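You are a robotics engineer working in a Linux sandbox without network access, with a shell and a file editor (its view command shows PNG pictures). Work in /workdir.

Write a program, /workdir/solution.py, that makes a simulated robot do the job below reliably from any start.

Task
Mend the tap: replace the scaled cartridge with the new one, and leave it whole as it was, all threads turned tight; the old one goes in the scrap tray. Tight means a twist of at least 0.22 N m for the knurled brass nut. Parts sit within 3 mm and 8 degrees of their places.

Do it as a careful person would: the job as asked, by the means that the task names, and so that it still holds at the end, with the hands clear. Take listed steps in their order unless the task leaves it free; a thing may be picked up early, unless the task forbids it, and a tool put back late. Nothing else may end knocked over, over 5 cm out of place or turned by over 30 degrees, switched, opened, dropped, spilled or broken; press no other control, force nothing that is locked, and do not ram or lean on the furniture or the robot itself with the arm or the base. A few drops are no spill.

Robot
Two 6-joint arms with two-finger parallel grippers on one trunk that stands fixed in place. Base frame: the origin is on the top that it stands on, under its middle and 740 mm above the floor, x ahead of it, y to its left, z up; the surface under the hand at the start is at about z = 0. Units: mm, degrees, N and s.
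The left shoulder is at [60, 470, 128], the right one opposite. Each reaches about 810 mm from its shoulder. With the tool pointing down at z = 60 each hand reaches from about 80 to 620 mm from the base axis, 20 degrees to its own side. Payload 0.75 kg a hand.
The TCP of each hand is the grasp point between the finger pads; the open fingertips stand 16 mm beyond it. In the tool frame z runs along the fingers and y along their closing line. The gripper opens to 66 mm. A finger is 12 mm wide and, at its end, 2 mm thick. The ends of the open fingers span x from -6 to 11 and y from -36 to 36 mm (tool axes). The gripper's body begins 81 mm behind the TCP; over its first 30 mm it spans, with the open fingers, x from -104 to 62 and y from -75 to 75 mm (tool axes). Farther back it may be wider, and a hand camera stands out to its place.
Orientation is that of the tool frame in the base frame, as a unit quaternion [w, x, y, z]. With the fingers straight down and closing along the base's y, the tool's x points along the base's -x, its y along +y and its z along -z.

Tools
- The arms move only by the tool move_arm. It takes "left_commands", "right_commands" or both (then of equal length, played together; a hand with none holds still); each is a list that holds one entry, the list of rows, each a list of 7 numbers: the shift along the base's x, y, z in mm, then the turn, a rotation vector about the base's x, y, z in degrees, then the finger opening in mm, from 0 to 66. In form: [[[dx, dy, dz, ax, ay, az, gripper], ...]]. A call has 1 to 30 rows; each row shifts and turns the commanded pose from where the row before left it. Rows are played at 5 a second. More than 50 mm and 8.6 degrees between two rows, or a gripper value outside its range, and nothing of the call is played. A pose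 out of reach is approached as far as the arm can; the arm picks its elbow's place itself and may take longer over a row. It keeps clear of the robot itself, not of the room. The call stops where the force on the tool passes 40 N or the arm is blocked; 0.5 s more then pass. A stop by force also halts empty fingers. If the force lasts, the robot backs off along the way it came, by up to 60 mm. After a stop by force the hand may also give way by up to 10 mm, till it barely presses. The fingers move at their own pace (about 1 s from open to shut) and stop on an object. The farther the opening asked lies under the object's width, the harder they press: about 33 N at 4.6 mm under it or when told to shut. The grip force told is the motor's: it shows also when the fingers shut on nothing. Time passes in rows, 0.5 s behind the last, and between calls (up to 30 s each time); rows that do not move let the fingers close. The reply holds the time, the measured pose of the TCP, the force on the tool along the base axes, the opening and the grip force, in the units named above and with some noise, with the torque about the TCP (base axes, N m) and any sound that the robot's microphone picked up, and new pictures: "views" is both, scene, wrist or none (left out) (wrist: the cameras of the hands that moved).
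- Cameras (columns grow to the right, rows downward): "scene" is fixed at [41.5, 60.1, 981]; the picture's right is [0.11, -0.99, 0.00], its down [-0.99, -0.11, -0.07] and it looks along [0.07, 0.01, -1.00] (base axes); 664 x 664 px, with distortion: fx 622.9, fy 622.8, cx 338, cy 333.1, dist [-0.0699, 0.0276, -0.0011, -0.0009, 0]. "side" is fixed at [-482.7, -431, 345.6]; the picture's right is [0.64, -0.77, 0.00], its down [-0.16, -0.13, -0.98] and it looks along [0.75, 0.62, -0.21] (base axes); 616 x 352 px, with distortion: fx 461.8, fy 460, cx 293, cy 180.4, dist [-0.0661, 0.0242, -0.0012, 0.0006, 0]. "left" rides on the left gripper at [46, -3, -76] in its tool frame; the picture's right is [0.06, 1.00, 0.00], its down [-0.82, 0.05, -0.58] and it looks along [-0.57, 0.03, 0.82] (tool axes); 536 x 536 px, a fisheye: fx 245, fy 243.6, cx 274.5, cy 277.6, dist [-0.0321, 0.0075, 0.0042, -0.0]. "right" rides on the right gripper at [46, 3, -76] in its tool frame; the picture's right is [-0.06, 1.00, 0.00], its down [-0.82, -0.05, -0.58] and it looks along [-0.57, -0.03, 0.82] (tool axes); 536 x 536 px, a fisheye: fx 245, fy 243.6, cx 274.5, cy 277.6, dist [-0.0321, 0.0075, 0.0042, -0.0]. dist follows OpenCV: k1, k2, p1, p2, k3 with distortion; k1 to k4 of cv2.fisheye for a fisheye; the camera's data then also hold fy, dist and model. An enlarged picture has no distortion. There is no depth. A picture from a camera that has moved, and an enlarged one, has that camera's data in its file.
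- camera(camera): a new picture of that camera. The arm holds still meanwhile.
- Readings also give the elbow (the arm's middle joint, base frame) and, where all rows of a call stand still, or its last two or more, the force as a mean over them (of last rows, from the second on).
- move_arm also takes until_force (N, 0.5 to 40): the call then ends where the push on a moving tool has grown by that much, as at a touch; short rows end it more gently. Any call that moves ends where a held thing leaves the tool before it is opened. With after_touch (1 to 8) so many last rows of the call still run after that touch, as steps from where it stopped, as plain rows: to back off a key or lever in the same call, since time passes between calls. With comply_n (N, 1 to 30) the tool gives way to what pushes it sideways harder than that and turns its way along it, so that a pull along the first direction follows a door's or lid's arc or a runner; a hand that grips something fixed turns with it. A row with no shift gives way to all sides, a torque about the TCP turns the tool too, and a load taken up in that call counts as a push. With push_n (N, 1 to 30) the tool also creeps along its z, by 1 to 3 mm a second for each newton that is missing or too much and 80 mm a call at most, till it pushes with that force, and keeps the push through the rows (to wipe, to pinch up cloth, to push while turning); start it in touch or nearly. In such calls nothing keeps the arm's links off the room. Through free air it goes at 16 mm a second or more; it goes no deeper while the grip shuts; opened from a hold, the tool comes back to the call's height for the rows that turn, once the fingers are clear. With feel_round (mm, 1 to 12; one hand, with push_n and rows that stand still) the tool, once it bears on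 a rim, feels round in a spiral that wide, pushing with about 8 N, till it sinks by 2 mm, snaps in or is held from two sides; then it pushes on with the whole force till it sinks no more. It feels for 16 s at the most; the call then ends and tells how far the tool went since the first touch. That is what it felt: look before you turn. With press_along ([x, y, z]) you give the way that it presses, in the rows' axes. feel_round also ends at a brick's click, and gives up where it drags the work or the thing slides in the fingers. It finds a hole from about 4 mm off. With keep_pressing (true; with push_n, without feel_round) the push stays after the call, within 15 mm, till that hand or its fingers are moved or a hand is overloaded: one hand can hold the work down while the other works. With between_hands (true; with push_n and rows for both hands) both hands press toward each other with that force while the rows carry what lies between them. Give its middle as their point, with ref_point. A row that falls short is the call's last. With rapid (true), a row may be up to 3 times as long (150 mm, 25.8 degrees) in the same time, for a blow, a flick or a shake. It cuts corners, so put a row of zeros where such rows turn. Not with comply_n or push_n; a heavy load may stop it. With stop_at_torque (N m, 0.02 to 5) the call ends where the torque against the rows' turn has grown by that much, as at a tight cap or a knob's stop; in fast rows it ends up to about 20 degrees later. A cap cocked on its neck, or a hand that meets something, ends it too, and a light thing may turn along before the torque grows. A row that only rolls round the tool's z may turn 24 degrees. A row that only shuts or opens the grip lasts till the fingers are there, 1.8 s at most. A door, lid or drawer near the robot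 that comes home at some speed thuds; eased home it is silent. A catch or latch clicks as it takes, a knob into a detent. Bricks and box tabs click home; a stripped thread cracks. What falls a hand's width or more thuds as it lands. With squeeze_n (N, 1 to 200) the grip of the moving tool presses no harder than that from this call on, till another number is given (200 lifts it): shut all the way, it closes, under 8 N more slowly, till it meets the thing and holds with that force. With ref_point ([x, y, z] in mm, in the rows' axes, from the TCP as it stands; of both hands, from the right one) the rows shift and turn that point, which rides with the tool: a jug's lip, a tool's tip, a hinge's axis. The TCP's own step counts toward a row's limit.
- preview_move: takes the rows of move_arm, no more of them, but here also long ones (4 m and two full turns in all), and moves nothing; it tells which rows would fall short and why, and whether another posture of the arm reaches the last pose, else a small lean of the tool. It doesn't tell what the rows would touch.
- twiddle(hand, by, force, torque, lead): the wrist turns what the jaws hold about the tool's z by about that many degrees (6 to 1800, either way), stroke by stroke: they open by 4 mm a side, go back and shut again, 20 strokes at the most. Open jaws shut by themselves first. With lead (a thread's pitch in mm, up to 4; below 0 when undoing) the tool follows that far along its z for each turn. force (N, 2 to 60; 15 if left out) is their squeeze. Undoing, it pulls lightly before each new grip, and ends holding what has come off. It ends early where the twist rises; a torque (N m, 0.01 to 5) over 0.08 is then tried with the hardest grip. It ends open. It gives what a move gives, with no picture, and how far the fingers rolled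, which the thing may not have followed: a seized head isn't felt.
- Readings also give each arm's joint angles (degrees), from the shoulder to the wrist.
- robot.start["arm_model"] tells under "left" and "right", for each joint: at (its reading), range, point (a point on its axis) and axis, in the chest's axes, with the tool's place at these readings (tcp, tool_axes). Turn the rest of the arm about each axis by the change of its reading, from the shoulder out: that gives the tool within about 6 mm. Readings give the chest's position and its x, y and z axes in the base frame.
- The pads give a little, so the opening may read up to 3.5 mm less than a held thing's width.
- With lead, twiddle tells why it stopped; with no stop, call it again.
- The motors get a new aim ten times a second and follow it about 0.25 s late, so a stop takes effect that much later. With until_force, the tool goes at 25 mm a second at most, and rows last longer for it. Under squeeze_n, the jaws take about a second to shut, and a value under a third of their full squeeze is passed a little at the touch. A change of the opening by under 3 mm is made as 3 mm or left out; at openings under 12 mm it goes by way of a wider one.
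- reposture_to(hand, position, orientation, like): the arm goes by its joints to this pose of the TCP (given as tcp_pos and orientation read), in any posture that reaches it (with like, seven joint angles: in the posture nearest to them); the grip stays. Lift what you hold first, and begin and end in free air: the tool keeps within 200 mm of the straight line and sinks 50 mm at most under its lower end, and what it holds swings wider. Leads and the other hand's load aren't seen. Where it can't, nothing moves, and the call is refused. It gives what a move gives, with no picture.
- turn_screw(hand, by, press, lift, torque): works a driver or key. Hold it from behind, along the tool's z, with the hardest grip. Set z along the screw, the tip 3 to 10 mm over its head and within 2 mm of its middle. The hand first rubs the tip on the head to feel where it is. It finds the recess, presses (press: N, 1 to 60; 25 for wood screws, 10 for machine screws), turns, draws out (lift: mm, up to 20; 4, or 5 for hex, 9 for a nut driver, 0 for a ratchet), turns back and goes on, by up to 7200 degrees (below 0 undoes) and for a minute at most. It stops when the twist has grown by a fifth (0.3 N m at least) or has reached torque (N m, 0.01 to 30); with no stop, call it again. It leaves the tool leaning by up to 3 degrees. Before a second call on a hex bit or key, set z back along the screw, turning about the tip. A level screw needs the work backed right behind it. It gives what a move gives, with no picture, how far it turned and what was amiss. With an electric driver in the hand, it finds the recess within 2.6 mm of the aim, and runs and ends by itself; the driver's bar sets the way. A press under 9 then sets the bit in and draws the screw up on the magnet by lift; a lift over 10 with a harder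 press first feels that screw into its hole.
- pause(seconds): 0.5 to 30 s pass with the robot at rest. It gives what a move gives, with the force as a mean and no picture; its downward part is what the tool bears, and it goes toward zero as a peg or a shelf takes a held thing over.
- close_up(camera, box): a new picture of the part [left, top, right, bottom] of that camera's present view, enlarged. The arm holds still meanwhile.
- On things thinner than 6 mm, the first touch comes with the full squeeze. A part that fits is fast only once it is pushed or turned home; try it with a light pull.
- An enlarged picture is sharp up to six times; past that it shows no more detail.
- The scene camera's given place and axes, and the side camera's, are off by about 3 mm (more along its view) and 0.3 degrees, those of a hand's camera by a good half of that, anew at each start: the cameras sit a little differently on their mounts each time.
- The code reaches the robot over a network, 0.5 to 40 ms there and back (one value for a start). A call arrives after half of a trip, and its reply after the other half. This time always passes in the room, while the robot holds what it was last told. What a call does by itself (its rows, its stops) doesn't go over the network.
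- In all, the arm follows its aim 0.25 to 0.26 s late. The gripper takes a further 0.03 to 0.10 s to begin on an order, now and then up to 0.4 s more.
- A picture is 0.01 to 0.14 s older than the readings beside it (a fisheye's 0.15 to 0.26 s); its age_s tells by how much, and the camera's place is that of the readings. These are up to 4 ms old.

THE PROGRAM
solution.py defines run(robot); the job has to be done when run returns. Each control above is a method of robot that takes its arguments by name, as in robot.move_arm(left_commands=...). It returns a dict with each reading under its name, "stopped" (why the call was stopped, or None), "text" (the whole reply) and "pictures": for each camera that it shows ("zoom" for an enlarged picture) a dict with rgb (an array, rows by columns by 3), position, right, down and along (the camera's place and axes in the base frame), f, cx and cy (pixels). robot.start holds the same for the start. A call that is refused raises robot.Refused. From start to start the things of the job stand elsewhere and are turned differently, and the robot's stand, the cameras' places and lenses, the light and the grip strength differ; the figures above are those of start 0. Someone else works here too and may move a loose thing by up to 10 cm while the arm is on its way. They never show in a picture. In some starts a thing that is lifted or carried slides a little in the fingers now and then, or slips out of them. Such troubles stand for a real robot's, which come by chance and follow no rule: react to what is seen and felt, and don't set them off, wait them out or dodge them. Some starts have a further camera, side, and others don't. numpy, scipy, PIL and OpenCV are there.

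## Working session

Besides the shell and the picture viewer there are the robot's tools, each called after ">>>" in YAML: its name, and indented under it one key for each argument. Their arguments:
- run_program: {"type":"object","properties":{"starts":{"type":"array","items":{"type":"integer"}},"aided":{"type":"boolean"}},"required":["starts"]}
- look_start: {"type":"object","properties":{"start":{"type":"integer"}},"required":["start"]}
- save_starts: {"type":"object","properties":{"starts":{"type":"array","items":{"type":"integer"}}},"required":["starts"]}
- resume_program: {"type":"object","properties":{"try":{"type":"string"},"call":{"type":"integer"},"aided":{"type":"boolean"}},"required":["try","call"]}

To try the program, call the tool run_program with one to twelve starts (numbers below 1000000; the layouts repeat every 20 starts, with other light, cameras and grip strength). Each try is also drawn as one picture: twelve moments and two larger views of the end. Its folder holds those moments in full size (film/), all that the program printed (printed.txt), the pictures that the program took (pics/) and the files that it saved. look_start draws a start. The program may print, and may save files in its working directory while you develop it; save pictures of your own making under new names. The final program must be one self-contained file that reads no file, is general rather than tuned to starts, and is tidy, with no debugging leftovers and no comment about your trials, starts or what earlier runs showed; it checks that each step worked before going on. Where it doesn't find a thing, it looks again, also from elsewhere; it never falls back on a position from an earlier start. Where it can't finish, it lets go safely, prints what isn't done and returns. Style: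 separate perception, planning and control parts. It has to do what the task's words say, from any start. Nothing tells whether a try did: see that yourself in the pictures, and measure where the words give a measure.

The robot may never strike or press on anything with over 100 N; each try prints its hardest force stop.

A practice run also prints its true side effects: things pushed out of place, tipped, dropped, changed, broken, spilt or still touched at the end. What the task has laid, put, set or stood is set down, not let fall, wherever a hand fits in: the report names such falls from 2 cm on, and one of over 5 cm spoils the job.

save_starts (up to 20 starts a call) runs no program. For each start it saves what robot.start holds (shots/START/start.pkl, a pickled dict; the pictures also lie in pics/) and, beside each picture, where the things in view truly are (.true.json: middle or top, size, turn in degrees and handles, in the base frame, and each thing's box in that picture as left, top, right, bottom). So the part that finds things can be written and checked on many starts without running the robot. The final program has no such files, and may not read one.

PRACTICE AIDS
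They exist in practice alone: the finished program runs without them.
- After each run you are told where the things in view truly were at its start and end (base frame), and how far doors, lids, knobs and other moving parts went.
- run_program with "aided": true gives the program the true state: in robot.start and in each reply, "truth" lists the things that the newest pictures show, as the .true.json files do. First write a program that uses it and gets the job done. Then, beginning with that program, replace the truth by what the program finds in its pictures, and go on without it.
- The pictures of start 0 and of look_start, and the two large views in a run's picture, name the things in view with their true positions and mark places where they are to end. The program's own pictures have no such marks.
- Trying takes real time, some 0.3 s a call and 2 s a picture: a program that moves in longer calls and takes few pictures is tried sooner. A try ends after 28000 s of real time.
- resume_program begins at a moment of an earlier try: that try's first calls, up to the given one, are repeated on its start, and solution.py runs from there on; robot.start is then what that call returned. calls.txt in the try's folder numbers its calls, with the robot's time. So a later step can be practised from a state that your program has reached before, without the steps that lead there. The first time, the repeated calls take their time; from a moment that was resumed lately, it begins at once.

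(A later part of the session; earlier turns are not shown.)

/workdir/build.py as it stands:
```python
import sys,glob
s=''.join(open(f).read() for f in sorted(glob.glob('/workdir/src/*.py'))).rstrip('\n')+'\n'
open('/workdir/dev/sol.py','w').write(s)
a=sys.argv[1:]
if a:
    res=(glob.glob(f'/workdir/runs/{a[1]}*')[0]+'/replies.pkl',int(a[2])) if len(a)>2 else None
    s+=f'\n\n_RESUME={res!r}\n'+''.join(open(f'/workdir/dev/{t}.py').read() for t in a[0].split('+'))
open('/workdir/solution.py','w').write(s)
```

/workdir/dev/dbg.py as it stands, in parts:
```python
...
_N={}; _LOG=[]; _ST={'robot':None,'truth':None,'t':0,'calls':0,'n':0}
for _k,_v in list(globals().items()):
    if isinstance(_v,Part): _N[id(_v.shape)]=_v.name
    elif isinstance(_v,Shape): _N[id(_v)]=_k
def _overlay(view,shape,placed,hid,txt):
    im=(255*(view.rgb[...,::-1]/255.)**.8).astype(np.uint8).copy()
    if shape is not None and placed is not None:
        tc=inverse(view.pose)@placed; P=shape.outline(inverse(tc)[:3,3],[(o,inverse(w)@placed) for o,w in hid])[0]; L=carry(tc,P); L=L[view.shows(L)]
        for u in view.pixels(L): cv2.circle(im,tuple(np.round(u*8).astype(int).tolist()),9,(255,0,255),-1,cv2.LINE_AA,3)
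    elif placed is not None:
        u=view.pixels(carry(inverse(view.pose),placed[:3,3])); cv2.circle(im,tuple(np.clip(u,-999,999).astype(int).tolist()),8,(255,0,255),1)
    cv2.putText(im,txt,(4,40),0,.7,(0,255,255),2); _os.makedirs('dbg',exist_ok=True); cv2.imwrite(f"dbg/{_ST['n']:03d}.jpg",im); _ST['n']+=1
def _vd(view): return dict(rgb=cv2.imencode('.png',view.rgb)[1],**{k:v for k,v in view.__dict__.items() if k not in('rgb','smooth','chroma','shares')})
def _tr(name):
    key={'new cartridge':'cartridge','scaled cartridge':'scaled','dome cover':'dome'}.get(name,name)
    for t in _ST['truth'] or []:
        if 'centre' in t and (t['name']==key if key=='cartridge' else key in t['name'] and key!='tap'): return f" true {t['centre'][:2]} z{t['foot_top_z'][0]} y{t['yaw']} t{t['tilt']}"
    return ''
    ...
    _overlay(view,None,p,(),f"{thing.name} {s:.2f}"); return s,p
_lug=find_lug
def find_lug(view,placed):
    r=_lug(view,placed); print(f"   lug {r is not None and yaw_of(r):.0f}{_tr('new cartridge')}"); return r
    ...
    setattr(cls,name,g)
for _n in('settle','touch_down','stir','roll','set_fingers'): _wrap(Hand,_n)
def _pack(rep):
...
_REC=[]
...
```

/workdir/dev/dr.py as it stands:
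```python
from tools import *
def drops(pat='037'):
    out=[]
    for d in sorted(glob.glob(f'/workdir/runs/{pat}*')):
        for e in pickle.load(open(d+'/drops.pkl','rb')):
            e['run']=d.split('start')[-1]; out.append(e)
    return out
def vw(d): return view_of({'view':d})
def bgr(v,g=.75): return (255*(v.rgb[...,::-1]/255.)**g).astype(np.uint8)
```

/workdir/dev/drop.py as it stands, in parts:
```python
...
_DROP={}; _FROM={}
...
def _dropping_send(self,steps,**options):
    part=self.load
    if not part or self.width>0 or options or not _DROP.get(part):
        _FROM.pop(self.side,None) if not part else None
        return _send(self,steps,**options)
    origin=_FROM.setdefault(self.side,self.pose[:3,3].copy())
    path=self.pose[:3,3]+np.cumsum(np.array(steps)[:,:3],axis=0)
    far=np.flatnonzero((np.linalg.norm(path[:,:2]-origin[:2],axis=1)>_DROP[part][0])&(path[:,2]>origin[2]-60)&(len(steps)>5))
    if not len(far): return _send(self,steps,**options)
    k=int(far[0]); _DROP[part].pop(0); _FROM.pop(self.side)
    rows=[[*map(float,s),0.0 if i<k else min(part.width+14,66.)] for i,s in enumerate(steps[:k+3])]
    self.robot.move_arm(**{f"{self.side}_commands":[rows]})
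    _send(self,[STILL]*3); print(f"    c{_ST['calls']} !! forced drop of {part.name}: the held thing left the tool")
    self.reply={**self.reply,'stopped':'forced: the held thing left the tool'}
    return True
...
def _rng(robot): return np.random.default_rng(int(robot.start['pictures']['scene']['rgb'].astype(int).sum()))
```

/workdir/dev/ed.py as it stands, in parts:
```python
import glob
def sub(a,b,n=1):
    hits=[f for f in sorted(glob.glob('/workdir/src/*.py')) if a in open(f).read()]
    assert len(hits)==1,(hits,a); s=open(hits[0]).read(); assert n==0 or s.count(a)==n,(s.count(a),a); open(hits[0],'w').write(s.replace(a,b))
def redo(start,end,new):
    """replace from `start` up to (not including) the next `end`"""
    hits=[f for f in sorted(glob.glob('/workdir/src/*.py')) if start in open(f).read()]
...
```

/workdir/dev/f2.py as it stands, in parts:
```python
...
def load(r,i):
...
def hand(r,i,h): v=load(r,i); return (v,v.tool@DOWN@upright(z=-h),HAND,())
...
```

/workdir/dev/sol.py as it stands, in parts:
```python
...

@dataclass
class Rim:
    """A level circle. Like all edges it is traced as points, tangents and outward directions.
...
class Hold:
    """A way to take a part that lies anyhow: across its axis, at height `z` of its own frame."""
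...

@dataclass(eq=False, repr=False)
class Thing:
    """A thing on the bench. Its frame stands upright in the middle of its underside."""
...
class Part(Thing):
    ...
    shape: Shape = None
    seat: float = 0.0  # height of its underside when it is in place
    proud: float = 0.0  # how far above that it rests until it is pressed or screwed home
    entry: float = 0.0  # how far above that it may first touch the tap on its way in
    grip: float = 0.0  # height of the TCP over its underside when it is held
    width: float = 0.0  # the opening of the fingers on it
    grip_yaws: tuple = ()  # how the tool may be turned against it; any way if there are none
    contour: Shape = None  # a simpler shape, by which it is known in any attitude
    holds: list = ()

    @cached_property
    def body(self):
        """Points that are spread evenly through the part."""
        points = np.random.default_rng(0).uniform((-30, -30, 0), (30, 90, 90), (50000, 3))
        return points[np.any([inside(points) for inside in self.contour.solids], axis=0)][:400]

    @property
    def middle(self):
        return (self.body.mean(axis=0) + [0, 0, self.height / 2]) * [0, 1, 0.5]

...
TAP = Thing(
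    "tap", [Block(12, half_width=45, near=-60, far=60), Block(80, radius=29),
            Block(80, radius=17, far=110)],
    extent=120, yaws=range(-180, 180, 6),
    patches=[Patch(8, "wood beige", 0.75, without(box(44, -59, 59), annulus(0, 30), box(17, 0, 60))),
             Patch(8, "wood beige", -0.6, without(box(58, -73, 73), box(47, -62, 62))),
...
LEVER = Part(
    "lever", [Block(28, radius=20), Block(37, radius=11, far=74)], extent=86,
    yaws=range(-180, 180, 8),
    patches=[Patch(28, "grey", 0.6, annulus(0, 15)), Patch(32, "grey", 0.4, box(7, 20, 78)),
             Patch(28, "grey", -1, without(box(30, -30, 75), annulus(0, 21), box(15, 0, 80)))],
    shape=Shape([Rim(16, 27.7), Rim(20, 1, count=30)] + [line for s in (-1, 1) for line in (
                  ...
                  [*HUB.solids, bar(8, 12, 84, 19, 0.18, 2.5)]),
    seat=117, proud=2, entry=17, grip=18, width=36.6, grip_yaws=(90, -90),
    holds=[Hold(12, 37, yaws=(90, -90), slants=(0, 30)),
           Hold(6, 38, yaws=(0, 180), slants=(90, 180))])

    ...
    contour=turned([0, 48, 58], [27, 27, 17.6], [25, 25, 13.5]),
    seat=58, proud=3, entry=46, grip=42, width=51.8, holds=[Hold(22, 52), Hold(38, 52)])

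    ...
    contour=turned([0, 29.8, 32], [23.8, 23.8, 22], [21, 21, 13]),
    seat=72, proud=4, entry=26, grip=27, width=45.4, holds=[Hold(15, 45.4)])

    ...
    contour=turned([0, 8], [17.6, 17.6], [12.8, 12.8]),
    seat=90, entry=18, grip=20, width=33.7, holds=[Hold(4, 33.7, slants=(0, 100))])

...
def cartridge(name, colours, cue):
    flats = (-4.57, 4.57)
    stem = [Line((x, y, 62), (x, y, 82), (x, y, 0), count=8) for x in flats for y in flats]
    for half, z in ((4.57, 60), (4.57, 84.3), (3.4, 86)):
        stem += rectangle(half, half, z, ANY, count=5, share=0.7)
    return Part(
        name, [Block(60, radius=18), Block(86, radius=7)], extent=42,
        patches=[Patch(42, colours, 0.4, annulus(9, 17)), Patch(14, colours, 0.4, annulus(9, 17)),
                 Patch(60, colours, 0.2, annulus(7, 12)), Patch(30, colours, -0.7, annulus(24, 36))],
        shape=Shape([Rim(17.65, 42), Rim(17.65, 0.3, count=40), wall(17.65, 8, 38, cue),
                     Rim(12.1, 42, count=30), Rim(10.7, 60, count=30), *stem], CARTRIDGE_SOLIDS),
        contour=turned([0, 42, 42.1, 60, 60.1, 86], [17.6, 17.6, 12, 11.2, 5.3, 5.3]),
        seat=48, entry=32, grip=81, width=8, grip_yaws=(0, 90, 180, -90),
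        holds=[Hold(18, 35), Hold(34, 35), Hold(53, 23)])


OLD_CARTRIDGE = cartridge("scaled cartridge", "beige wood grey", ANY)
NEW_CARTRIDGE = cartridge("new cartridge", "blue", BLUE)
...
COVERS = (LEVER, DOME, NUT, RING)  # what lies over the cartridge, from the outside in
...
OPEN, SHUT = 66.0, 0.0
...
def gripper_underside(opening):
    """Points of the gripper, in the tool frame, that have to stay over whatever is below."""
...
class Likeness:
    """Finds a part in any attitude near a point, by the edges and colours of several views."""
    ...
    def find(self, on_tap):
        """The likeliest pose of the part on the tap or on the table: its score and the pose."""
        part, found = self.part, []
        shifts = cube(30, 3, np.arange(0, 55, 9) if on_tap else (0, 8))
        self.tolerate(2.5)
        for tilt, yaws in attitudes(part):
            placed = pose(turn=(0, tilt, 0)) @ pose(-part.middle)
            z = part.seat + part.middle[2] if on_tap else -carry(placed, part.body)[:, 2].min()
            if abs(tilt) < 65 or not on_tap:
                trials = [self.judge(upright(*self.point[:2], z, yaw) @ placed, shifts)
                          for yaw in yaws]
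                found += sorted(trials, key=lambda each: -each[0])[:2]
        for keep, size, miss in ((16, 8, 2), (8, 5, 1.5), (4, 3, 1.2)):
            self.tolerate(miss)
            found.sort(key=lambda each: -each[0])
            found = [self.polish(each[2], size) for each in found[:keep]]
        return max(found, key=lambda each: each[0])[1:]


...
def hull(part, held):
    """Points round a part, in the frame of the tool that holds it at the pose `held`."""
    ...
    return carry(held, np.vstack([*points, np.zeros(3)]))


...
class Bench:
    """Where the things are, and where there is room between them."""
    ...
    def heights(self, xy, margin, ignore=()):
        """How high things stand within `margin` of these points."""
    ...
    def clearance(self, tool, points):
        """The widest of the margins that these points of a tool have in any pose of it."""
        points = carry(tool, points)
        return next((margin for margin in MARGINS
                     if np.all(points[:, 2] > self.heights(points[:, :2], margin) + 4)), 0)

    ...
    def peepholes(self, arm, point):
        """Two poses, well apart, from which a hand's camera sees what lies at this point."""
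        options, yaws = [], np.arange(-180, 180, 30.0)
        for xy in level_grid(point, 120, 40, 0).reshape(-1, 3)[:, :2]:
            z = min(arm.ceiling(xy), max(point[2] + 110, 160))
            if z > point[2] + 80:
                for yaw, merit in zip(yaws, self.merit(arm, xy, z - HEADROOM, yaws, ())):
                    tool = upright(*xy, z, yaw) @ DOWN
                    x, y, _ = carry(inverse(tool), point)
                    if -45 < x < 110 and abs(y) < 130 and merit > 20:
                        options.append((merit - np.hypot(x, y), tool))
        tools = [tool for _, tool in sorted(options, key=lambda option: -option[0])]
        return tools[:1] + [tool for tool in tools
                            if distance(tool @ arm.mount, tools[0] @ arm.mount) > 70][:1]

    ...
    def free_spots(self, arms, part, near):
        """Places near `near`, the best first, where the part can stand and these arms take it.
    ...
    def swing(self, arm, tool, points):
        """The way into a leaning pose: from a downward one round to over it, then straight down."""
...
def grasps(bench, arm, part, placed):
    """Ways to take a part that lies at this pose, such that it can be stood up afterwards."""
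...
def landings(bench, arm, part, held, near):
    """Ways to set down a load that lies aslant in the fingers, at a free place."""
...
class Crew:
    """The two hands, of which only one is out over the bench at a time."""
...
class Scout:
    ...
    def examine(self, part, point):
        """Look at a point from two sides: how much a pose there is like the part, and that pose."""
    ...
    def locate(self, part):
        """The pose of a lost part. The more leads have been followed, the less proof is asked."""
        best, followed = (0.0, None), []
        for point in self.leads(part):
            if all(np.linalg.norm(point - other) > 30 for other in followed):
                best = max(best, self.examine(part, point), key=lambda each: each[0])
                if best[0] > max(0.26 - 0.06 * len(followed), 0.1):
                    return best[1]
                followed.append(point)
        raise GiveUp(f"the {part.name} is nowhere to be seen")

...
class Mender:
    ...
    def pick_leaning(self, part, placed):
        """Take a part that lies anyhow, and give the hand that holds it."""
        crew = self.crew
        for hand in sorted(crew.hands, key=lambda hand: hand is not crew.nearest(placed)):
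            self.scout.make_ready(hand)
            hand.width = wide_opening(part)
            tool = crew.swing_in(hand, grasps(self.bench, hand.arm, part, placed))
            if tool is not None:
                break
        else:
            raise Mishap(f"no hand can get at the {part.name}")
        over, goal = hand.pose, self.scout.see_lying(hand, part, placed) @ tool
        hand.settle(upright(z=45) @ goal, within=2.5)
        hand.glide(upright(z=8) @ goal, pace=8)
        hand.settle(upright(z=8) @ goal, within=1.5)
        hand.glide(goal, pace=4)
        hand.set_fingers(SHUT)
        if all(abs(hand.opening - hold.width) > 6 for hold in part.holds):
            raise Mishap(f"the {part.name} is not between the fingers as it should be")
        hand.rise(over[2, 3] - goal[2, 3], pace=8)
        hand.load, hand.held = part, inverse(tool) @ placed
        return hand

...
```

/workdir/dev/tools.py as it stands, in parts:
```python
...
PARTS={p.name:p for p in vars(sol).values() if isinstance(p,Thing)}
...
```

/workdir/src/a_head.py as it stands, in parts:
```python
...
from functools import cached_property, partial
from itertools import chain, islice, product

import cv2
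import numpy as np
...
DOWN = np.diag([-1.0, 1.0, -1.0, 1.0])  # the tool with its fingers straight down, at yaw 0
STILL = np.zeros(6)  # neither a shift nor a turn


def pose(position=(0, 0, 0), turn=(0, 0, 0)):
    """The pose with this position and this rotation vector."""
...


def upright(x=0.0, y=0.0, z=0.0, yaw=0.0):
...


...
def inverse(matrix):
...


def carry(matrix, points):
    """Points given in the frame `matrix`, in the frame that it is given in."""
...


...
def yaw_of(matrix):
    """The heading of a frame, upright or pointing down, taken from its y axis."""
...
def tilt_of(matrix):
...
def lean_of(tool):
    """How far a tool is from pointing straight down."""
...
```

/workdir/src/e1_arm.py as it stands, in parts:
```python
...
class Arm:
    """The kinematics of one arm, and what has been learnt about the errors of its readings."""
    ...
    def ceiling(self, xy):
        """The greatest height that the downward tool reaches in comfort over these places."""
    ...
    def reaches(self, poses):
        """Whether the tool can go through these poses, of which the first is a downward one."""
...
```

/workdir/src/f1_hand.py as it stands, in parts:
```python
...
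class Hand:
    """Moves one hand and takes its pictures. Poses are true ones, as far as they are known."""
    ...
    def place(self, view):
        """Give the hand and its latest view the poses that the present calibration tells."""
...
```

```bash
cd /workdir/dev; sed -n 50,80p tools.py; cat > plan1.py <<'EOF'
from dr import *
import time
D=drops(); st=pickle.load(open('/workdir/shots/0/start.pkl','rb')); arms=[Arm(st,s) for s in('left','right')]
print(arms[0].ranges.tolist(),arms[0].hand_length,arms[0].span)
rng=np.random.default_rng(0)
def rest(part,tilt,yaw,xy):
    P=upright(*xy,0,yaw)@pose(turn=(0,tilt,0))
    if part is LEVER and tilt==180: P=P@pose(turn=(-6,0,0))
    P[2,3]=-carry(P,part.body)[:,2].min()+1; return P
for i,e in enumerate(D):
    part=PARTS[e['part']]; b=Bench(); c=np.array(e['truth']['centre']); t=e['truth']['tilt']
    for n,p in e['places'].items():
        if n!='junk': b.places[PARTS[n]]=p
    b.scene=vw(e['scene0']); b.fitted={PARTS[n] for n in e['fitted']}
    if c[2]>60: P=upright(*c,rng.uniform(0,360))@pose(turn=(0,t,0))@pose((0,0,-part.height/2))
    else: P=rest(part,180 if t>150 else 90 if t>60 else 0,rng.uniform(0,360),c[:2])
    t0=time.time(); out=f"{i} {part.name[:5]} {c.round()} t{t}"
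    for arm in sorted(arms,key=lambda a:-a.ceiling(c)):
        w=next(grasps(b,arm,part,P),None)
        if w is None: out+=' NOGRASP'; continue
        held=inverse(w[-1])@P; t1=time.time(); l=next(landings(b,arm,part,held,b.places[TAP][:2,3]),None)
        out+=f" lean{lean_of(w[-1]):.0f} z{w[-1][2,3]:.0f} tcp{inverse(held)[:3,3].round()} "+('NOLAND' if l is None else f"land{l[-1][:3,3].round()} lean{lean_of(l[-1]):.0f} left{tilt_of(l[-1]@held):.0f}")+f" {t1-t0:.1f}s {time.time()-t1:.1f}s"; break
    print(out,flush=True)
EOF
python plan1.py
```

```text
def crop(im,v,P,half,S=1):
    u=np.clip(v.pixels(carry(inverse(v.pose),P))*S,0,im.shape[0]).astype(int); h=int(half*S); im=cv2.copyMakeBorder(im,h,h,h,h,0); return im[u[1]:u[1]+2*h,u[0]:u[0]+2*h]
SHAPES={p.name:p.shape for p in vars(sol).values() if isinstance(p,Part)}; SHAPES['BOARD']=BOARD
PARTS={p.name:p for p in vars(sol).values() if isinstance(p,Thing)}
def hiders_of(e): return [(SHAPES[n],p) for n,p in e['hiders']]
def truth_of(e,name=None):
    name=name or e['name']; key={'new cartridge':'cartridge','scaled cartridge':'scaled','dome cover':'dome'}.get(name,name)
    for t in e['truth'] or []:
        if 'centre' in t and (t['name']==key if key=='cartridge' else key in t['name']): return t
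def refit(entries,shape,p0,sig,half=110,cols=4,zsig=.5,mid=15):
    V=[]
    for e in entries:
        v=view_of(e); t=truth_of(e); g=e['pose'].copy(); hand=e['by']=='see_load'; hid=hiders_of(e)
        if not hand: g=levelled(g)
        g[2,3]=t['foot_top_z'][0]+(.3 if hand else 0)
        cov=spread(1.5,1.5,1,1.5,1.5,1.5) if hand else spread(1.5,1.5,zsig,.3,.3,1.5)
        m=match(v,shape(p0),g,cov,hid); V.append((v,g,cov,hid,m.pose))
    n=len(p0); init=np.r_[p0,np.concatenate([six(inverse(x[1])@x[4]) for x in V])]
    build=lambda p:[(v,shape(p),g@from_six(p[n+6*k:n+6*k+6]),hid) for k,(v,g,c,hid,_) in enumerate(V)]
    p,sd=gfit(build,np.r_[p0,np.zeros(6*len(V))],np.r_[sig,np.concatenate([np.sqrt(np.diag(v[2])) for v in V])],((8,(5,4,3,2)),(5,(3,2,1.5)),(3,(1.5,1,1)),(3,(1,.7,.7))),init)
    print(p[:n],sd[:n]); print(p[n:].reshape(-1,6))
    return [crop(overlay(v,[(s,m,h)],2),v,carry(m,[0,0,mid]),half,2) for v,s,m,h in build(p)]
def matches(runs,name): return [e for r in runs for e in logs(r).values() if e['kind']=='match' and e['name']==name]
[[-175.0, 175.0], [-104.0, 70.0], [2.0, 178.0], [-175.0, 175.0], [-105.0, 126.0], [-175.0, 175.0]] 199.83615788940696 605.8414539673117
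0 lever [287. -71.  13.] t174 NOGRASP NOGRASP
1 dome  [134.  58. 121.] t29 lean1 z132 tcp[-1.  0. 41.] land[241. 161.  41.] lean30 left0 4.5s 2.5s
2 lever [ 28. 273.  16.] t88 lean0 z32 tcp[-13.   0.   6.] land[ 23. 180.  23.] lean52 left38 0.1s 3.1s
3 dome  [ 77. 212.  27.] t90 lean10 z30 tcp[-3. -0. 23.] land[ 34. 200.  31.] lean52 left28 1.7s 3.1s
4 nut [262. 274.  16.] t180 lean40 z20 tcp[ 2. -0. 13.] land[ 36. 180.  25.] lean52 left88 2.0s 2.9s
5 ring [172. 101.  94.] t0 lean0 z102 tcp[-0.  0. 12.] NOLAND 4.2s 3.9s
6 scale [171. 100. 100.] t3 lean3 z113 tcp[ 0. -0. 56.] land[ 40. 140.  56.] lean0 left0 4.5s 1.9s
7 new c [280.  65.  19.] t90 lean20 z21 tcp[-3. -0. 35.] land[280. 203.  35.] lean52 left18 3.0s 3.7s
8 lever [200. 181.  13.] t174 lean12 z26 tcp[ 1. -0.  3.] land[148. 220.  23.] lean52 left118 0.3s 4.9s
9 nut [272.  97.  96.] t12 lean3 z103 tcp[-1.  0. 23.] land[161. 221.  23.] lean10 left0 2.9s 3.2s
10 lever [55. 87. 18.] t124 lean10 z32 tcp[-13.   0.   4.] land[151. 104.  24.] lean52 left48 0.5s 4.6s
11 dome  [ 76. -37.  26.] t90 lean40 z30 tcp[-2.  0. 40.] land[  82. -119.   40.] lean50 left0 3.1s 3.1s
12 nut [87. 13. 16.] t180 lean30 z25 tcp[-1.  4.  8.] land[153. 120.  29.] lean52 left98 4.2s 2.7s
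13 ring [75. 70.  4.] t0 NOGRASP NOGRASP
14 scale [93. 98. 18.] t90 lean0 z21 tcp[-3.  0. 18.] land[162. 112.  22.] lean52 left38 2.9s 2.4s
15 new c [393. -76.  17.] t90 lean0 z21 tcp[-3.  0. 18.] land[ 403. -115.   23.] lean40 left50 2.9s 3.1s
16 lever [116. 162.  18.] t0 lean0 z21 tcp[ 0. -0. 20.] land[160. 160.  20.] lean0 left0 0.2s 1.9s
17 dome  [453.  61.  27.] t90 lean20 z30 tcp[-3. -0. 39.] land[400. 120.  44.] lean52 left18 1.9s 2.7s
18 nut [273.  41. 117.] t39 lean1 z129 tcp[-8.  0. 25.] land[406. 125.  25.] lean40 left0 1.7s 2.6s
19 lever [347. 221.  13.] t174 lean21 z26 tcp[-1.  0.  3.] land[269. 108.  25.] lean44 left116 0.6s 3.1s
20 dome  [282.  -4.  27.] t90 lean10 z30 tcp[-3. -0. 39.] land[ 181. -100.   46.] lean52 left28 2.3s 4.0s
21 nut [123.  97.  96.] t12 lean3 z103 tcp[-1. -0. 23.] land[259. 100.  23.] lean10 left0 2.8s 2.2s
22 lever [367.   9.  13.] t174 NOGRASP NOGRASP
23 dome  [205. 102. 120.] t31 lean1 z131 tcp[-1. -0. 41.] land[ 81. 121.  41.] lean30 left0 4.8s 2.6s
24 lever [165.  79.  13.] t174 lean40 z25 tcp[-2.  0.  4.] land[162. 172.  22.] lean40 left100 0.4s 6.1s
25 dome  [271.  50.  88.] t0 lean0 z100 tcp[ 0.  0. 41.] land[140. 100.  41.] lean0 left0 7.1s 3.7s
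26 nut [555. 325.  24.] t90 lean10 z27 tcp[-3.  0. 16.] land[141. 123.  25.] lean52 left28 1.9s 4.8s
27 ring [221. 127.   4.] t0 NOGRASP NOGRASP
28 scale [398. 187.  17.] t90 lean10 z26 tcp[-8. -0. 17.] land[143. 118.  25.] lean52 left48 3.2s 2.8s
29 new c [ 121. -124.   43.] t0 lean0 z38 tcp[ 0. -0. 37.] land[ 280. -100.   37.] lean0 left0 5.5s 1.3s
30 lever [ 34. 230.  13.] t174 lean31 z30 tcp[-4.  0. -1.] land[ 83. 200.  24.] lean52 left98 0.2s 6.6s
31 dome  [100. 106.  29.] t180 lean30 z23 tcp[-1.  0. 35.] land[ 79. 115.  28.] lean52 left98 4.7s 3.9s
32 nut [351. 357.  16.] t180 lean40 z20 tcp[ 2. -0. 13.] land[ 76. 160.  25.] lean52 left88 2.1s 2.5s
33 ring [377. 250.   4.] t180 NOGRASP NOGRASP
34 scale [221.  87. 112.] t19 lean1 z106 tcp[-1. -0. 37.] land[101.  99.  37.] lean20 left0 5.7s 2.1s
35 dome  [-20.  90.  29.] t0 lean20 z42 tcp[ 1. -0. 41.] land[121. 101.  41.] lean20 left0 6.1s 3.1s
36 nut [253.  98. 123.] t58 lean18 z130 tcp[-5.  0. 21.] land[141. 105.  21.] lean40 left0 1.3s 3.8s
37 lever [221.  32. 137.] t0 lean10 z138 tcp[-0. -1. 20.] land[121. 120.  22.] lean5 left5 0.2s 3.5s
38 dome  [221.   0.  87.] t0 lean0 z99 tcp[ 0.  0. 41.] land[100. 120.  41.] lean0 left0 6.2s 1.9s
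39 new c [ 161. -138.   43.] t0 lean0 z38 tcp[ 0. -0. 37.] land[ 120. -120.   37.] lean0 left0 4.4s 1.4s
40 lever [352. 166.  17.] t170 lean40 z25 tcp[2. 0. 4.] land[122. 132.  21.] lean40 left100 0.2s 3.8s
41 dome  [271. 100.  88.] t0 lean0 z100 tcp[ 0. -0. 41.] land[120. 100.  41.] lean0 left0 5.1s 2.2s
42 nut [150. 221.  16.] t0 lean0 z24 tcp[-0. -0. 23.] land[400. 100.  23.] lean0 left0 2.6s 2.2s
43 ring [271. 100.  94.] t0 lean0 z102 tcp[-0. -0. 12.] NOLAND 5.6s 5.7s
44 scale [271.  99.  91.] t0 lean0 z104 tcp[ 0. -0. 56.] land[400. 100.  56.] lean0 left0 7.0s 2.5s
45 new c [162.  14.  17.] t90 lean20 z21 tcp[-3.  0. 35.] land[400. 103.  35.] lean52 left18 3.4s 2.7s
```

```bash
cd /workdir; cat > src/e3_leaning.py <<'EOF'
# ======================================================================================
# Planning: grips with a leaning hand, for parts that have fallen over or stand awkwardly
# ======================================================================================

MOST_LEAN = 52


def wide_opening(part):
    return min(max(part.holds.values()) + 22, OPEN)


def fits_between(part, held, width):
    """Whether fingers that close to this width meet nothing else of the part on their way."""
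    x, y, z = carry(held, part.body).T
    return not np.any((np.abs(x - 2) < 10) & (z < 17) & (np.abs(y) > width / 2 + 2) | (z < -70))


def standing(part, held, most=MOST_LEAN):
    """The pose of the tool in which its load rests on the origin, as upright as it can be had."""
    slant = np.degrees(np.arctan2(held[0, 2], -held[2, 2]))
    gripper = gripper_underside(wide_opening(part))
    for lean in np.linspace(np.clip(slant, -most, most), 0, 14):
        tool = pose(turn=(0, lean, 0)) @ DOWN
        x, y, z = carry(tool @ held, part.middle)
        load, own = (-carry(tool, each)[:, 2].min() for each in (carry(held, part.body), gripper))
        if load > own + 5 and z + load < np.hypot(part.radius, part.middle[2]) + 3:
            break
    return pose((-x, -y, max(load, own))) @ tool


def trouble(part, held, tool):
    """What speaks against setting a load down with the tool in this pose.

    When it is pressed onto the table, it swings onto its foot if it is tilted by less than
    `tipping`, and else onto its side, from where it has to be taken once more.
    """
    tipping = np.degrees(np.arctan2(part.radius, inverse(held)[2, 3]))
    tilt = tilt_of(tool @ held)
    return (np.interp(tilt / min(tipping, 60), (0, 0.4, 0.8, 1), (0, 8, 50, 90))
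            + 2 * max(tilt - 105, 0) + (lean_of(tool) / 15) ** 2
            + 0.3 * carry(tool @ held, part.body)[:, 2].max())


def ways_in(bench, arm, options, points):
    """The ways into those of these poses that are clear and in reach, the cheapest first."""
    for _, tool in sorted(options, key=lambda option: option[0]):
        way = bench.swing(arm, tool, points)
        if all(bench.clearance(each, points) for each in way[:-1]) and arm.reaches(way):
            yield way


def grasps(bench, arm, part, placed):
    """Ways to take a part that lies at this pose, such that it can be stood up afterwards."""
    gripper, options = gripper_underside(wide_opening(part)), []
    for yaw, slant in product(range(0, 360, 15), range(-180, 180, 10)):
        turn = upright(yaw=yaw) @ pose(turn=(0, slant, 0)) @ DOWN
        lean, slope = lean_of(placed @ turn), abs((placed @ turn)[2, 1])
        if lean > MOST_LEAN or slope > 0.3:
            continue
        for (z, width), short in product(part.holds.items(), (4, 9, 15)):
            held = upright(z=short) @ inverse(turn) @ upright(z=-z)
            tool = placed @ inverse(held)
            room = fits_between(part, held, width) and bench.clearance(tool, gripper)
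            if room:
                options.append((trouble(part, held, standing(part, held)) + (lean / 15) ** 2 - room
                                + 100 * slope + (short / 3) ** 2 + abs(z - part.middle[2]) / 2, tool))
    return ways_in(bench, arm, options, gripper)


def landings(bench, arm, part, held, near):
    """Ways to set down a load that lies aslant in the fingers, at a free place."""
    gripper, options = gripper_underside(wide_opening(part)), []
    spots = bench.free_spots([arm], part, near)[:40:2]
    for most in (MOST_LEAN, 44, 30, 0):
        rest = standing(part, held, most)
        for (rank, xy), yaw in product(enumerate(spots), range(0, 360, 20)):
            tool = upright(*xy, 0, yaw) @ rest
            room = bench.clearance(upright(z=4) @ tool, gripper)
            if room:
                options.append((trouble(part, held, rest) + 0.5 * rank - room, tool))
    return ways_in(bench, arm, options, np.vstack([gripper, hull(part, held)]))


EOF
cd dev; cat > e.py <<'EOF'
from ed import *
redo("@dataclass\nclass Hold:","@dataclass(eq=False, repr=False)\nclass Thing","")
sub("    holds: list = ()\n","    holds: dict = None  # heights at which it may be taken from any side, and its widths there\n")
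sub('''    seat=117, proud=2, entry=17, grip=18, width=36.6, grip_yaws=(90, -90),
    holds=[Hold(12, 37, yaws=(90, -90), slants=(0, 30)),
           Hold(6, 38, yaws=(0, 180), slants=(90, 180))])''','''    seat=117, proud=2, entry=17, grip=18, width=36.6, grip_yaws=(90, -90), holds={6: 38, 12: 37})''')
sub("holds=[Hold(22, 52), Hold(38, 52)]","holds={22: 53, 38: 53}")
sub("holds=[Hold(15, 45.4)]","holds={15: 46}")
sub("holds=[Hold(4, 33.7, slants=(0, 100))]","holds={5: 34}")
sub("holds=[Hold(18, 35), Hold(34, 35), Hold(53, 23)])","holds={18: 35, 32: 35, 53: 23})")
sub("self.heights(points[:, :2], margin) + 4)), 0)","self.heights(points[:, :2], margin) + 3)), 0)")
sub("abs(hand.opening - hold.width) > 6 for hold in part.holds)","abs(hand.opening - width) > 6 for width in part.holds.values())")
EOF
python e.py; cd ..; python build.py dbg; cd dev; python plan1.py
```

```text
[[-175.0, 175.0], [-104.0, 70.0], [2.0, 178.0], [-175.0, 175.0], [-105.0, 126.0], [-175.0, 175.0]] 199.83615788940696 605.8414539673117
0 lever [287. -71.  13.] t174 NOGRASP NOGRASP
1 dome  [134.  58. 121.] t29 lean19 z133 tcp[-1.  0. 42.] land[241. 160.  42.] lean10 left0 2.7s 4.7s
2 lever [ 28. 273.  16.] t88 lean10 z28 tcp[-9.  0. 14.] land[ 31. 172.  24.] lean52 left28 1.4s 4.3s
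3 dome  [ 77. 212.  27.] t90 lean20 z31 tcp[-4.  0. 23.] land[ 34. 201.  30.] lean52 left18 2.1s 3.1s
4 nut [262. 274.  16.] t180 lean30 z21 tcp[ 2.  1. 12.] land[ 36. 178.  28.] lean44 left106 2.6s 3.1s
5 ring [172. 101.  94.] t0 lean0 z104 tcp[-0.  0. 14.] land[ 41. 181.  16.] lean0 left0 3.0s 2.4s
6 scale [171. 100. 100.] t3 lean3 z114 tcp[ 0. -0. 57.] land[ 40. 140.  57.] lean0 left0 6.3s 1.9s
7 new c [280.  65.  19.] t90 lean20 z26 tcp[-8. -0. 21.] land[278. 212.  24.] lean52 left18 4.1s 5.6s
8 lever [200. 181.  13.] t174 lean29 z27 tcp[-2.  1.  3.] land[146. 212.  23.] lean44 left106 7.1s 5.0s
9 nut [272.  97.  96.] t12 lean3 z104 tcp[-2.  0. 24.] land[163. 220.  24.] lean10 left0 5.0s 4.8s
10 lever [55. 87. 18.] t124 lean15 z28 tcp[-9.  2. 12.] land[152. 112.  24.] lean52 left38 0.7s 2.7s
11 dome  [ 76. -37.  26.] t90 lean40 z31 tcp[-3.  0. 41.] land[  77. -120.   41.] lean50 left0 1.2s 4.9s
12 nut [87. 13. 16.] t180 lean30 z21 tcp[-1.  1. 12.] land[156. 121.  28.] lean44 left106 2.5s 2.9s
13 ring [75. 70.  4.] t0 lean20 z20 tcp[ 4.  4. 19.] land[161. 103.  22.] lean11 left9 1.9s 2.8s
14 scale [93. 98. 18.] t90 lean30 z21 tcp[-3.  0. 30.] land[162. 103.  22.] lean14 left106 1.7s 2.8s
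15 new c [393. -76.  17.] t90 lean30 z21 tcp[-3.  0. 16.] land[ 383. -106.   24.] lean20 left100 1.5s 1.4s
16 lever [116. 162.  18.] t0 lean0 z22 tcp[ 0.  0. 21.] land[154. 154.  21.] lean0 left0 2.5s 3.9s
17 dome  [453.  61.  27.] t90 lean20 z31 tcp[-4.  0. 23.] land[405. 124.  32.] lean44 left26 1.3s 3.4s
18 nut [273.  41. 117.] t39 lean39 z119 tcp[ 0.  0. 19.] land[400. 118.  19.] lean0 left0 0.8s 1.7s
19 lever [347. 221.  13.] t174 lean29 z27 tcp[-2.  1.  3.] land[260.  84.  23.] lean44 left106 5.2s 4.4s
20 dome  [282.  -4.  27.] t90 lean10 z31 tcp[-4. -0. 23.] land[ 181. -107.   32.] lean52 left28 1.9s 1.8s
21 nut [123.  97.  96.] t12 lean3 z104 tcp[-2. -0. 24.] land[259. 102.  24.] lean10 left0 2.8s 2.2s
22 lever [367.   9.  13.] t174 lean36 z24 tcp[-0. -5.  4.] land[345. 180.  72.] lean0 left150 7.0s 2.8s
23 dome  [205. 102. 120.] t31 lean11 z132 tcp[-1. -0. 42.] land[ 79. 119.  42.] lean20 left0 3.6s 2.4s
24 lever [165.  79.  13.] t174 lean32 z27 tcp[-2. -1.  3.] land[154. 174.  35.] lean48 left102 5.1s 2.4s
25 dome  [271.  50.  88.] t0 lean0 z101 tcp[-0. -0. 42.] land[141. 100.  42.] lean0 left0 5.1s 2.1s
26 nut [555. 325.  24.] t90 lean10 z28 tcp[-4. -0. 16.] land[136. 121.  25.] lean52 left28 1.2s 3.1s
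27 ring [221. 127.   4.] t0 lean20 z20 tcp[-5.  1. 19.] land[142. 122.  22.] lean11 left9 3.3s 2.8s
28 scale [398. 187.  17.] t90 lean30 z21 tcp[-3. -0. 16.] land[122. 100.  24.] lean20 left100 1.8s 2.9s
29 new c [ 121. -124.   43.] t0 lean0 z37 tcp[ 0. -0. 36.] land[ 280. -100.   36.] lean0 left0 4.2s 1.3s
30 lever [ 34. 230.  13.] t174 lean40 z26 tcp[-3.  0.  3.] land[ 87. 192.  24.] lean36 left104 4.1s 3.9s
31 dome  [100. 106.  29.] t180 lean40 z24 tcp[-3.  0. 35.] land[ 80. 115.  29.] lean44 left96 5.5s 3.8s
32 nut [351. 357.  16.] t180 lean30 z21 tcp[ 2.  1. 12.] land[ 76. 158.  28.] lean44 left106 2.4s 3.6s
33 ring [377. 250.   4.] t180 NOGRASP NOGRASP
34 scale [221.  87. 112.] t19 lean9 z106 tcp[-1.  0. 36.] land[ 99. 100.  36.] lean10 left0 2.7s 1.5s
35 dome  [-20.  90.  29.] t0 lean20 z43 tcp[ 1.  0. 42.] land[120. 102.  42.] lean20 left0 4.3s 2.6s
36 nut [253.  98. 123.] t58 lean28 z130 tcp[-4.  0. 23.] land[143. 104.  23.] lean30 left0 0.3s 1.8s
37 lever [221.  32. 137.] t0 lean0 z140 tcp[-0. -0. 21.] land[113. 124.  21.] lean0 left0 2.6s 1.8s
38 dome  [221.   0.  87.] t0 lean0 z100 tcp[ 0.  0. 42.] land[101. 120.  42.] lean0 left0 6.5s 2.3s
39 new c [ 161. -138.   43.] t0 lean0 z37 tcp[ 0. -0. 36.] land[ 120. -120.   36.] lean0 left0 4.7s 2.0s
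40 lever [352. 166.  17.] t170 lean29 z27 tcp[2. 1. 3.] land[130. 132.  23.] lean44 left106 6.1s 3.2s
41 dome  [271. 100.  88.] t0 lean0 z101 tcp[ 0. -0. 42.] land[120. 100.  42.] lean0 left0 4.7s 1.3s
42 nut [150. 221.  16.] t0 lean0 z20 tcp[-0. -0. 19.] land[400. 102.  19.] lean0 left0 1.4s 1.6s
43 ring [271. 100.  94.] t0 lean0 z104 tcp[ 0.  0. 14.] land[401. 100.  16.] lean0 left0 2.3s 1.1s
44 scale [271.  99.  91.] t0 lean0 z105 tcp[ 0. -0. 57.] land[400. 100.  57.] lean0 left0 3.9s 1.6s
45 new c [162.  14.  17.] t90 lean20 z26 tcp[-8.  0. 21.] land[418. 112.  24.] lean52 left18 2.1s 3.8s
```

```bash
cd /workdir/dev; cat > e.py <<'EOF'
from ed import *
redo("def standing(part, held, most=MOST_LEAN):","def ways_in(",'''def rests(part, held):
    """Poses of the tool in which its load rests on the origin, with their costs, the best first.

    Pressed onto the table, the load swings onto its foot if it is tilted by less than `tipping`,
    and else onto its side, from where it has to be taken once more.
    """
    tipping = min(np.degrees(np.arctan2(part.radius, inverse(held)[2, 3])), 60)
    gripper, options = gripper_underside(wide_opening(part)), []
    for lean in np.linspace(-MOST_LEAN, MOST_LEAN, 17):
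        tool = pose(turn=(0, lean, 0)) @ DOWN
        load, own = carry(tool @ held, part.body)[:, 2], carry(tool, gripper)[:, 2]
        x, y, z = carry(tool @ held, part.middle)
        floor, tilt = min(load.min(), own.min()), tilt_of(tool @ held)
        awkward = (max(load.min() + 4 - own.min(), 0)
                   + max(z - floor - np.hypot(part.radius, part.middle[2]), 0))
        cost = (np.interp(tilt / tipping, (0, 0.3, 0.8, 1), (0, 8, 50, 90)) + 2 * max(tilt - 100, 0)
                + (lean / 15) ** 2 + 0.3 * np.ptp(load) + 8 * awkward)
        options.append((cost, pose((-x, -y, -floor)) @ tool))
    return sorted(options, key=first)


''')
sub("for _, tool in sorted(options, key=lambda option: option[0]):","for _, tool in sorted(options, key=first):")
sub('''                options.append((trouble(part, held, standing(part, held)) + (lean / 15) ** 2 - room
                                + 100 * slope + (short / 3) ** 2 + abs(z - part.middle[2]) / 2, tool))
''','''                cost = (lean / 14) ** 2 + 100 * slope + (short / 3) ** 2 + abs(z - part.middle[2]) / 2
                options.append((cost + rests(part, held)[0][0] - room, tool))
''')
sub('''    for most in (MOST_LEAN, 44, 30, 0):
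        rest = standing(part, held, most)
''','''    for cost, rest in rests(part, held)[:6]:
''')
sub("options.append((trouble(part, held, rest) + 0.5 * rank - room, tool))","options.append((cost + 0.5 * rank - room, tool))")
sub("from itertools import chain, islice, product\n","from itertools import chain, islice, product\nfrom operator import itemgetter\n")
sub('''STILL = np.zeros(6)  # neither a shift nor a turn
''','''STILL = np.zeros(6)  # neither a shift nor a turn
SCORE = itemgetter(0)  # by which options, each a tuple that begins with its score, are ranked
''')
sub("key=first)","key=SCORE)",0)
sub("sorted(options, key=lambda option: -option[0])","sorted(options, key=SCORE, reverse=True)")
sub("self.examine(part, point), key=lambda each: each[0])","self.examine(part, point), key=SCORE)")
sub("sorted(trials, key=lambda each: -each[0])","sorted(trials, key=SCORE, reverse=True)")
sub("found.sort(key=lambda each: -each[0])","found.sort(key=SCORE, reverse=True)")
sub("max(found, key=lambda each: each[0])","max(found, key=SCORE)")
EOF
python e.py; cd ..; python build.py dbg; cd dev; python plan1.py | cut -c1-130; python - <<'EOF'
from dr import *
e=drops()[0]; print({k:(v[:2,3].round(),round(yaw_of(v))) for k,v in e['places'].items()})
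EOF
```

```text
[[-175.0, 175.0], [-104.0, 70.0], [2.0, 178.0], [-175.0, 175.0], [-105.0, 126.0], [-175.0, 175.0]] 199.83615788940696 605.84145396
0 lever [287. -71.  13.] t174 NOGRASP NOGRASP
1 dome  [134.  58. 121.] t29 lean9 z133 tcp[-1.  0. 42.] land[241. 161.  42.] lean19 left1 1.8s 3.2s
2 lever [ 28. 273.  16.] t88 lean10 z23 tcp[-4.  0. 13.] land[ 35. 172.  21.] lean52 left28 0.7s 3.4s
3 dome  [ 77. 212.  27.] t90 lean20 z31 tcp[-4.  0. 23.] land[ 34. 201.  30.] lean52 left18 1.1s 3.4s
4 nut [262. 274.  16.] t180 lean30 z21 tcp[ 2.  1. 12.] land[ 36. 178.  26.] lean52 left98 2.0s 3.1s
5 ring [172. 101.  94.] t0 lean0 z110 tcp[-0.  0. 20.] land[ 41. 181.  20.] lean0 left0 2.4s 2.1s
6 scale [171. 100. 100.] t3 lean3 z114 tcp[ 0. -0. 57.] land[ 40. 140.  57.] lean0 left0 4.0s 1.5s
7 new c [280.  65.  19.] t90 lean20 z22 tcp[-4. -0. 19.] land[279. 208.  21.] lean52 left18 1.4s 3.0s
8 lever [200. 181.  13.] t174 lean29 z27 tcp[-2.  1.  3.] land[146. 212.  21.] lean52 left98 3.5s 3.1s
9 nut [272.  97.  96.] t12 lean12 z104 tcp[-0.  0. 24.] land[160. 218.  24.] lean0 left0 2.1s 1.9s
10 lever [55. 87. 18.] t124 lean10 z28 tcp[-9.  0.  4.] land[160. 103.  22.] lean52 left48 0.6s 2.2s
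11 dome  [ 76. -37.  26.] t90 lean40 z31 tcp[-3.  0. 41.] land[  82. -119.   42.] lean46 left4 1.0s 2.2s
12 nut [87. 13. 16.] t180 lean30 z21 tcp[-1.  1. 12.] land[156. 121.  26.] lean52 left98 2.5s 2.1s
13 ring [75. 70.  4.] t0 lean20 z20 tcp[ 3.  4. 19.] land[162. 104.  21.] lean13 left7 1.5s 2.0s
14 scale [93. 98. 18.] t90 lean10 z22 tcp[-4.  0. 17.] land[143. 100.  22.] lean7 left94 1.0s 1.9s
15 new c [393. -76.  17.] t90 lean20 z22 tcp[-4.  0. 31.] land[ 404. -100.   21.] lean13 left97 1.1s 1.5s
16 lever [116. 162.  18.] t0 lean0 z22 tcp[ 0.  0. 21.] land[154. 154.  21.] lean0 left0 2.2s 1.9s
17 dome  [453.  61.  27.] t90 lean30 z31 tcp[-3.  0. 24.] land[404. 123.  29.] lean46 left14 1.1s 2.7s
18 nut [273.  41. 117.] t39 lean19 z120 tcp[-1.  0. 19.] land[401. 118.  21.] lean13 left7 0.7s 2.0s
19 lever [347. 221.  13.] t174 lean39 z26 tcp[-2.  1.  3.] land[260.  84.  22.] lean39 left101 3.5s 2.6s
20 dome  [282.  -4.  27.] t90 lean10 z31 tcp[-4. -0. 23.] land[ 181. -107.   32.] lean52 left28 1.3s 1.8s
21 nut [123.  97.  96.] t12 lean12 z104 tcp[ 0. -0. 24.] land[260. 102.  24.] lean0 left0 2.1s 1.7s
22 lever [367.   9.  13.] t174 lean6 z27 tcp[-0. -0.  2.] land[350. 193.  28.] lean46 left134 2.9s 3.3s
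23 dome  [205. 102. 120.] t31 lean11 z132 tcp[-1. -0. 42.] land[ 79. 119.  42.] lean19 left0 1.9s 1.9s
24 lever [165.  79.  13.] t174 lean40 z30 tcp[-6.  0. -1.] land[155. 178.  27.] lean39 left101 3.5s 3.4s
25 dome  [271.  50.  88.] t0 lean0 z101 tcp[-0. -0. 42.] land[141. 100.  42.] lean0 left0 5.0s 2.0s
26 nut [555. 325.  24.] t90 lean10 z28 tcp[-4. -0. 16.] land[136. 121.  25.] lean52 left28 1.0s 2.3s
27 ring [221. 127.   4.] t0 lean20 z20 tcp[-5.  1. 19.] land[142. 123.  21.] lean13 left7 1.5s 2.5s
28 scale [398. 187.  17.] t90 lean10 z22 tcp[-4. -0. 17.] land[123. 100.  22.] lean7 left94 1.6s 3.1s
29 new c [ 121. -124.   43.] t0 lean0 z37 tcp[ 0. -0. 36.] land[ 280. -100.   36.] lean0 left0 8.1s 1.4s
30 lever [ 34. 230.  13.] t174 lean39 z26 tcp[2. 1. 3.] land[ 86. 208.  22.] lean39 left101 3.8s 3.8s
31 dome  [100. 106.  29.] t180 lean30 z24 tcp[-2.  0. 35.] land[ 80. 116.  29.] lean52 left98 4.0s 2.5s
32 nut [351. 357.  16.] t180 lean30 z21 tcp[ 2.  1. 12.] land[ 76. 158.  26.] lean52 left98 2.0s 2.8s
33 ring [377. 250.   4.] t180 NOGRASP NOGRASP
34 scale [221.  87. 112.] t19 lean19 z105 tcp[ 0.  0. 36.] land[100. 100.  36.] lean0 left0 4.9s 2.0s
35 dome  [-20.  90.  29.] t0 lean20 z43 tcp[ 1. -0. 42.] land[120. 101.  42.] lean19 left1 4.3s 2.3s
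36 nut [253.  98. 123.] t58 lean18 z131 tcp[-6.  0. 22.] land[143. 105.  22.] lean39 left1 0.9s 3.2s
37 lever [221.  32. 137.] t0 lean0 z140 tcp[-0. -0. 21.] land[113. 124.  21.] lean0 left0 3.1s 2.5s
38 dome  [221.   0.  87.] t0 lean0 z100 tcp[ 0.  0. 42.] land[101. 120.  42.] lean0 left0 5.2s 1.7s
39 new c [ 161. -138.   43.] t0 lean0 z37 tcp[ 0. -0. 36.] land[ 120. -120.   36.] lean0 left0 5.2s 1.3s
40 lever [352. 166.  17.] t170 lean31 z27 tcp[2. 0. 3.] land[131. 132.  21.] lean52 left98 3.6s 3.0s
41 dome  [271. 100.  88.] t0 lean0 z101 tcp[ 0. -0. 42.] land[120. 100.  42.] lean0 left0 5.4s 1.8s
42 nut [150. 221.  16.] t0 lean10 z20 tcp[ 1. -0. 19.] land[400. 102.  20.] lean7 left3 2.5s 4.0s
43 ring [271. 100.  94.] t0 lean0 z110 tcp[ 0.  0. 20.] land[401. 100.  20.] lean0 left0 5.2s 3.5s
44 scale [271.  99.  91.] t0 lean0 z105 tcp[ 0. -0. 57.] land[400. 100.  57.] lean0 left0 9.1s 2.8s
45 new c [162.  14.  17.] t90 lean20 z22 tcp[-4.  0. 19.] land[402. 108.  21.] lean52 left18 2.6s 5.6s
{'trunk': (array([0., 0.]), 90), 'leaflet': (array([315.,  29.]), -99), 'tap': (array([120.,  52.]), 0), 'scrap tray': (array([ 184., -114.]), 0), 'new cartridge': (array([201., -20.]), 0), 'dome cover': (array([120.,  52.]), 0), 'nut': (array([120.,  52.]), 0), 'ring': (array([120.,  52.]), 0), 'scaled cartridge': (array([120.,  52.]), 0)}
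```

```bash
cd /workdir/dev; python - <<'EOF'
s=open('dbg.py').read()
s=s.replace("_lug=find_lug\n",'''_find=Likeness.find
def _dfind(self,on_tap):
    s,p=_find(self,on_tap)
    print(f"   #{_ST['n']} t{_ST['t']:.0f} !! likeness {self.part.name} at {self.point} s{s:.2f} mid{carry(p,self.part.middle)} t{tilt_of(p):.0f}{_tr(self.part.name)}")
    _LOG.append(dict(n=_ST['n'],kind='likeness',name=self.part.name,views=[_vd(v) for v in self.views],point=self.point,pose=p,score=s,hiders=[(_N.get(id(a)),b) for a,b in self.hiders],truth=_ST['truth']))
    _overlay(self.views[0],self.part.contour,p,self.hiders,f"like {self.part.name} {s:.2f}"); return s,p
Likeness.find=_dfind
_swing=Crew.swing_in
def _dswing(self,hand,ways):
    t=_swing(self,hand,ways); print(f"    c{_ST['calls']} t{_ST['t']:.0f} !! swing_in {hand.side} "+('NONE' if t is None else f"{t[:3,3]} y{yaw_of(t):.0f} lean{lean_of(t):.0f}"+(f" left{tilt_of(t@hand.held):.0f}" if hand.load else ''))); return t
Crew.swing_in=_dswing
_can=Hand.can_follow
def _dcan(self,poses):
    r=_can(self,poses)
    if not r: print('    !! preview:',_REC[-1][1]['text'][:200])
    return r
Hand.can_follow=_dcan
_lug=find_lug
''')
s=s.replace("    if isinstance(_v,Part): _N[id(_v.shape)]=_v.name\n","    if isinstance(_v,Part): _N[id(_v.shape)]=_N[id(_v.contour)]=_v.name\n")
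s=s.replace("for _n in('settle','touch_down','stir','roll','set_fingers')","for _n in('settle','touch_down','stir','roll','set_fingers')")
open('dbg.py','w').write(s)
s=open('drop.py').read()
s=s.replace("    far=np.flatnonzero((np.linalg.norm(path[:,:2]-origin[:2],axis=1)>_DROP[part][0])&(path[:,2]>origin[2]-60)&(len(steps)>5))\n",
"    d=_DROP[part][0]; far=np.flatnonzero((np.linalg.norm(path[:,:2]-origin[:2],axis=1)>d if d>0 else path[:,2]-origin[2]>-d)&(path[:,2]>origin[2]-60)&(len(steps)>3))\n")
open('drop.py','w').write(s)
EOF
cat > ex22.py <<'EOF'

_attempt=Mender.attempt; _PLAN={}
def _att(self,step):
    if not _PLAN:
        rng=_rng(self.scout.robot); _PLAN['i']=-1
        _PLAN['d']={int(i):(rng.uniform(5,70) if rng.random()<.7 else -rng.uniform(15,50)) for i in rng.choice(np.arange(1,11),3,replace=False)}
    _PLAN['i']+=1; i=_PLAN['i']; _DROP.clear()
    if i in _PLAN['d']: _DROP[[0,*COVERS,OLD_CARTRIDGE,NEW_CARTRIDGE,*COVERS[::-1]][i]]=[_PLAN['d'][i]]
    return _attempt(self,step)
Mender.attempt=_att
EOF
cd ..; python build.py dbg+drop+ex22
```

```text
(no output)
```

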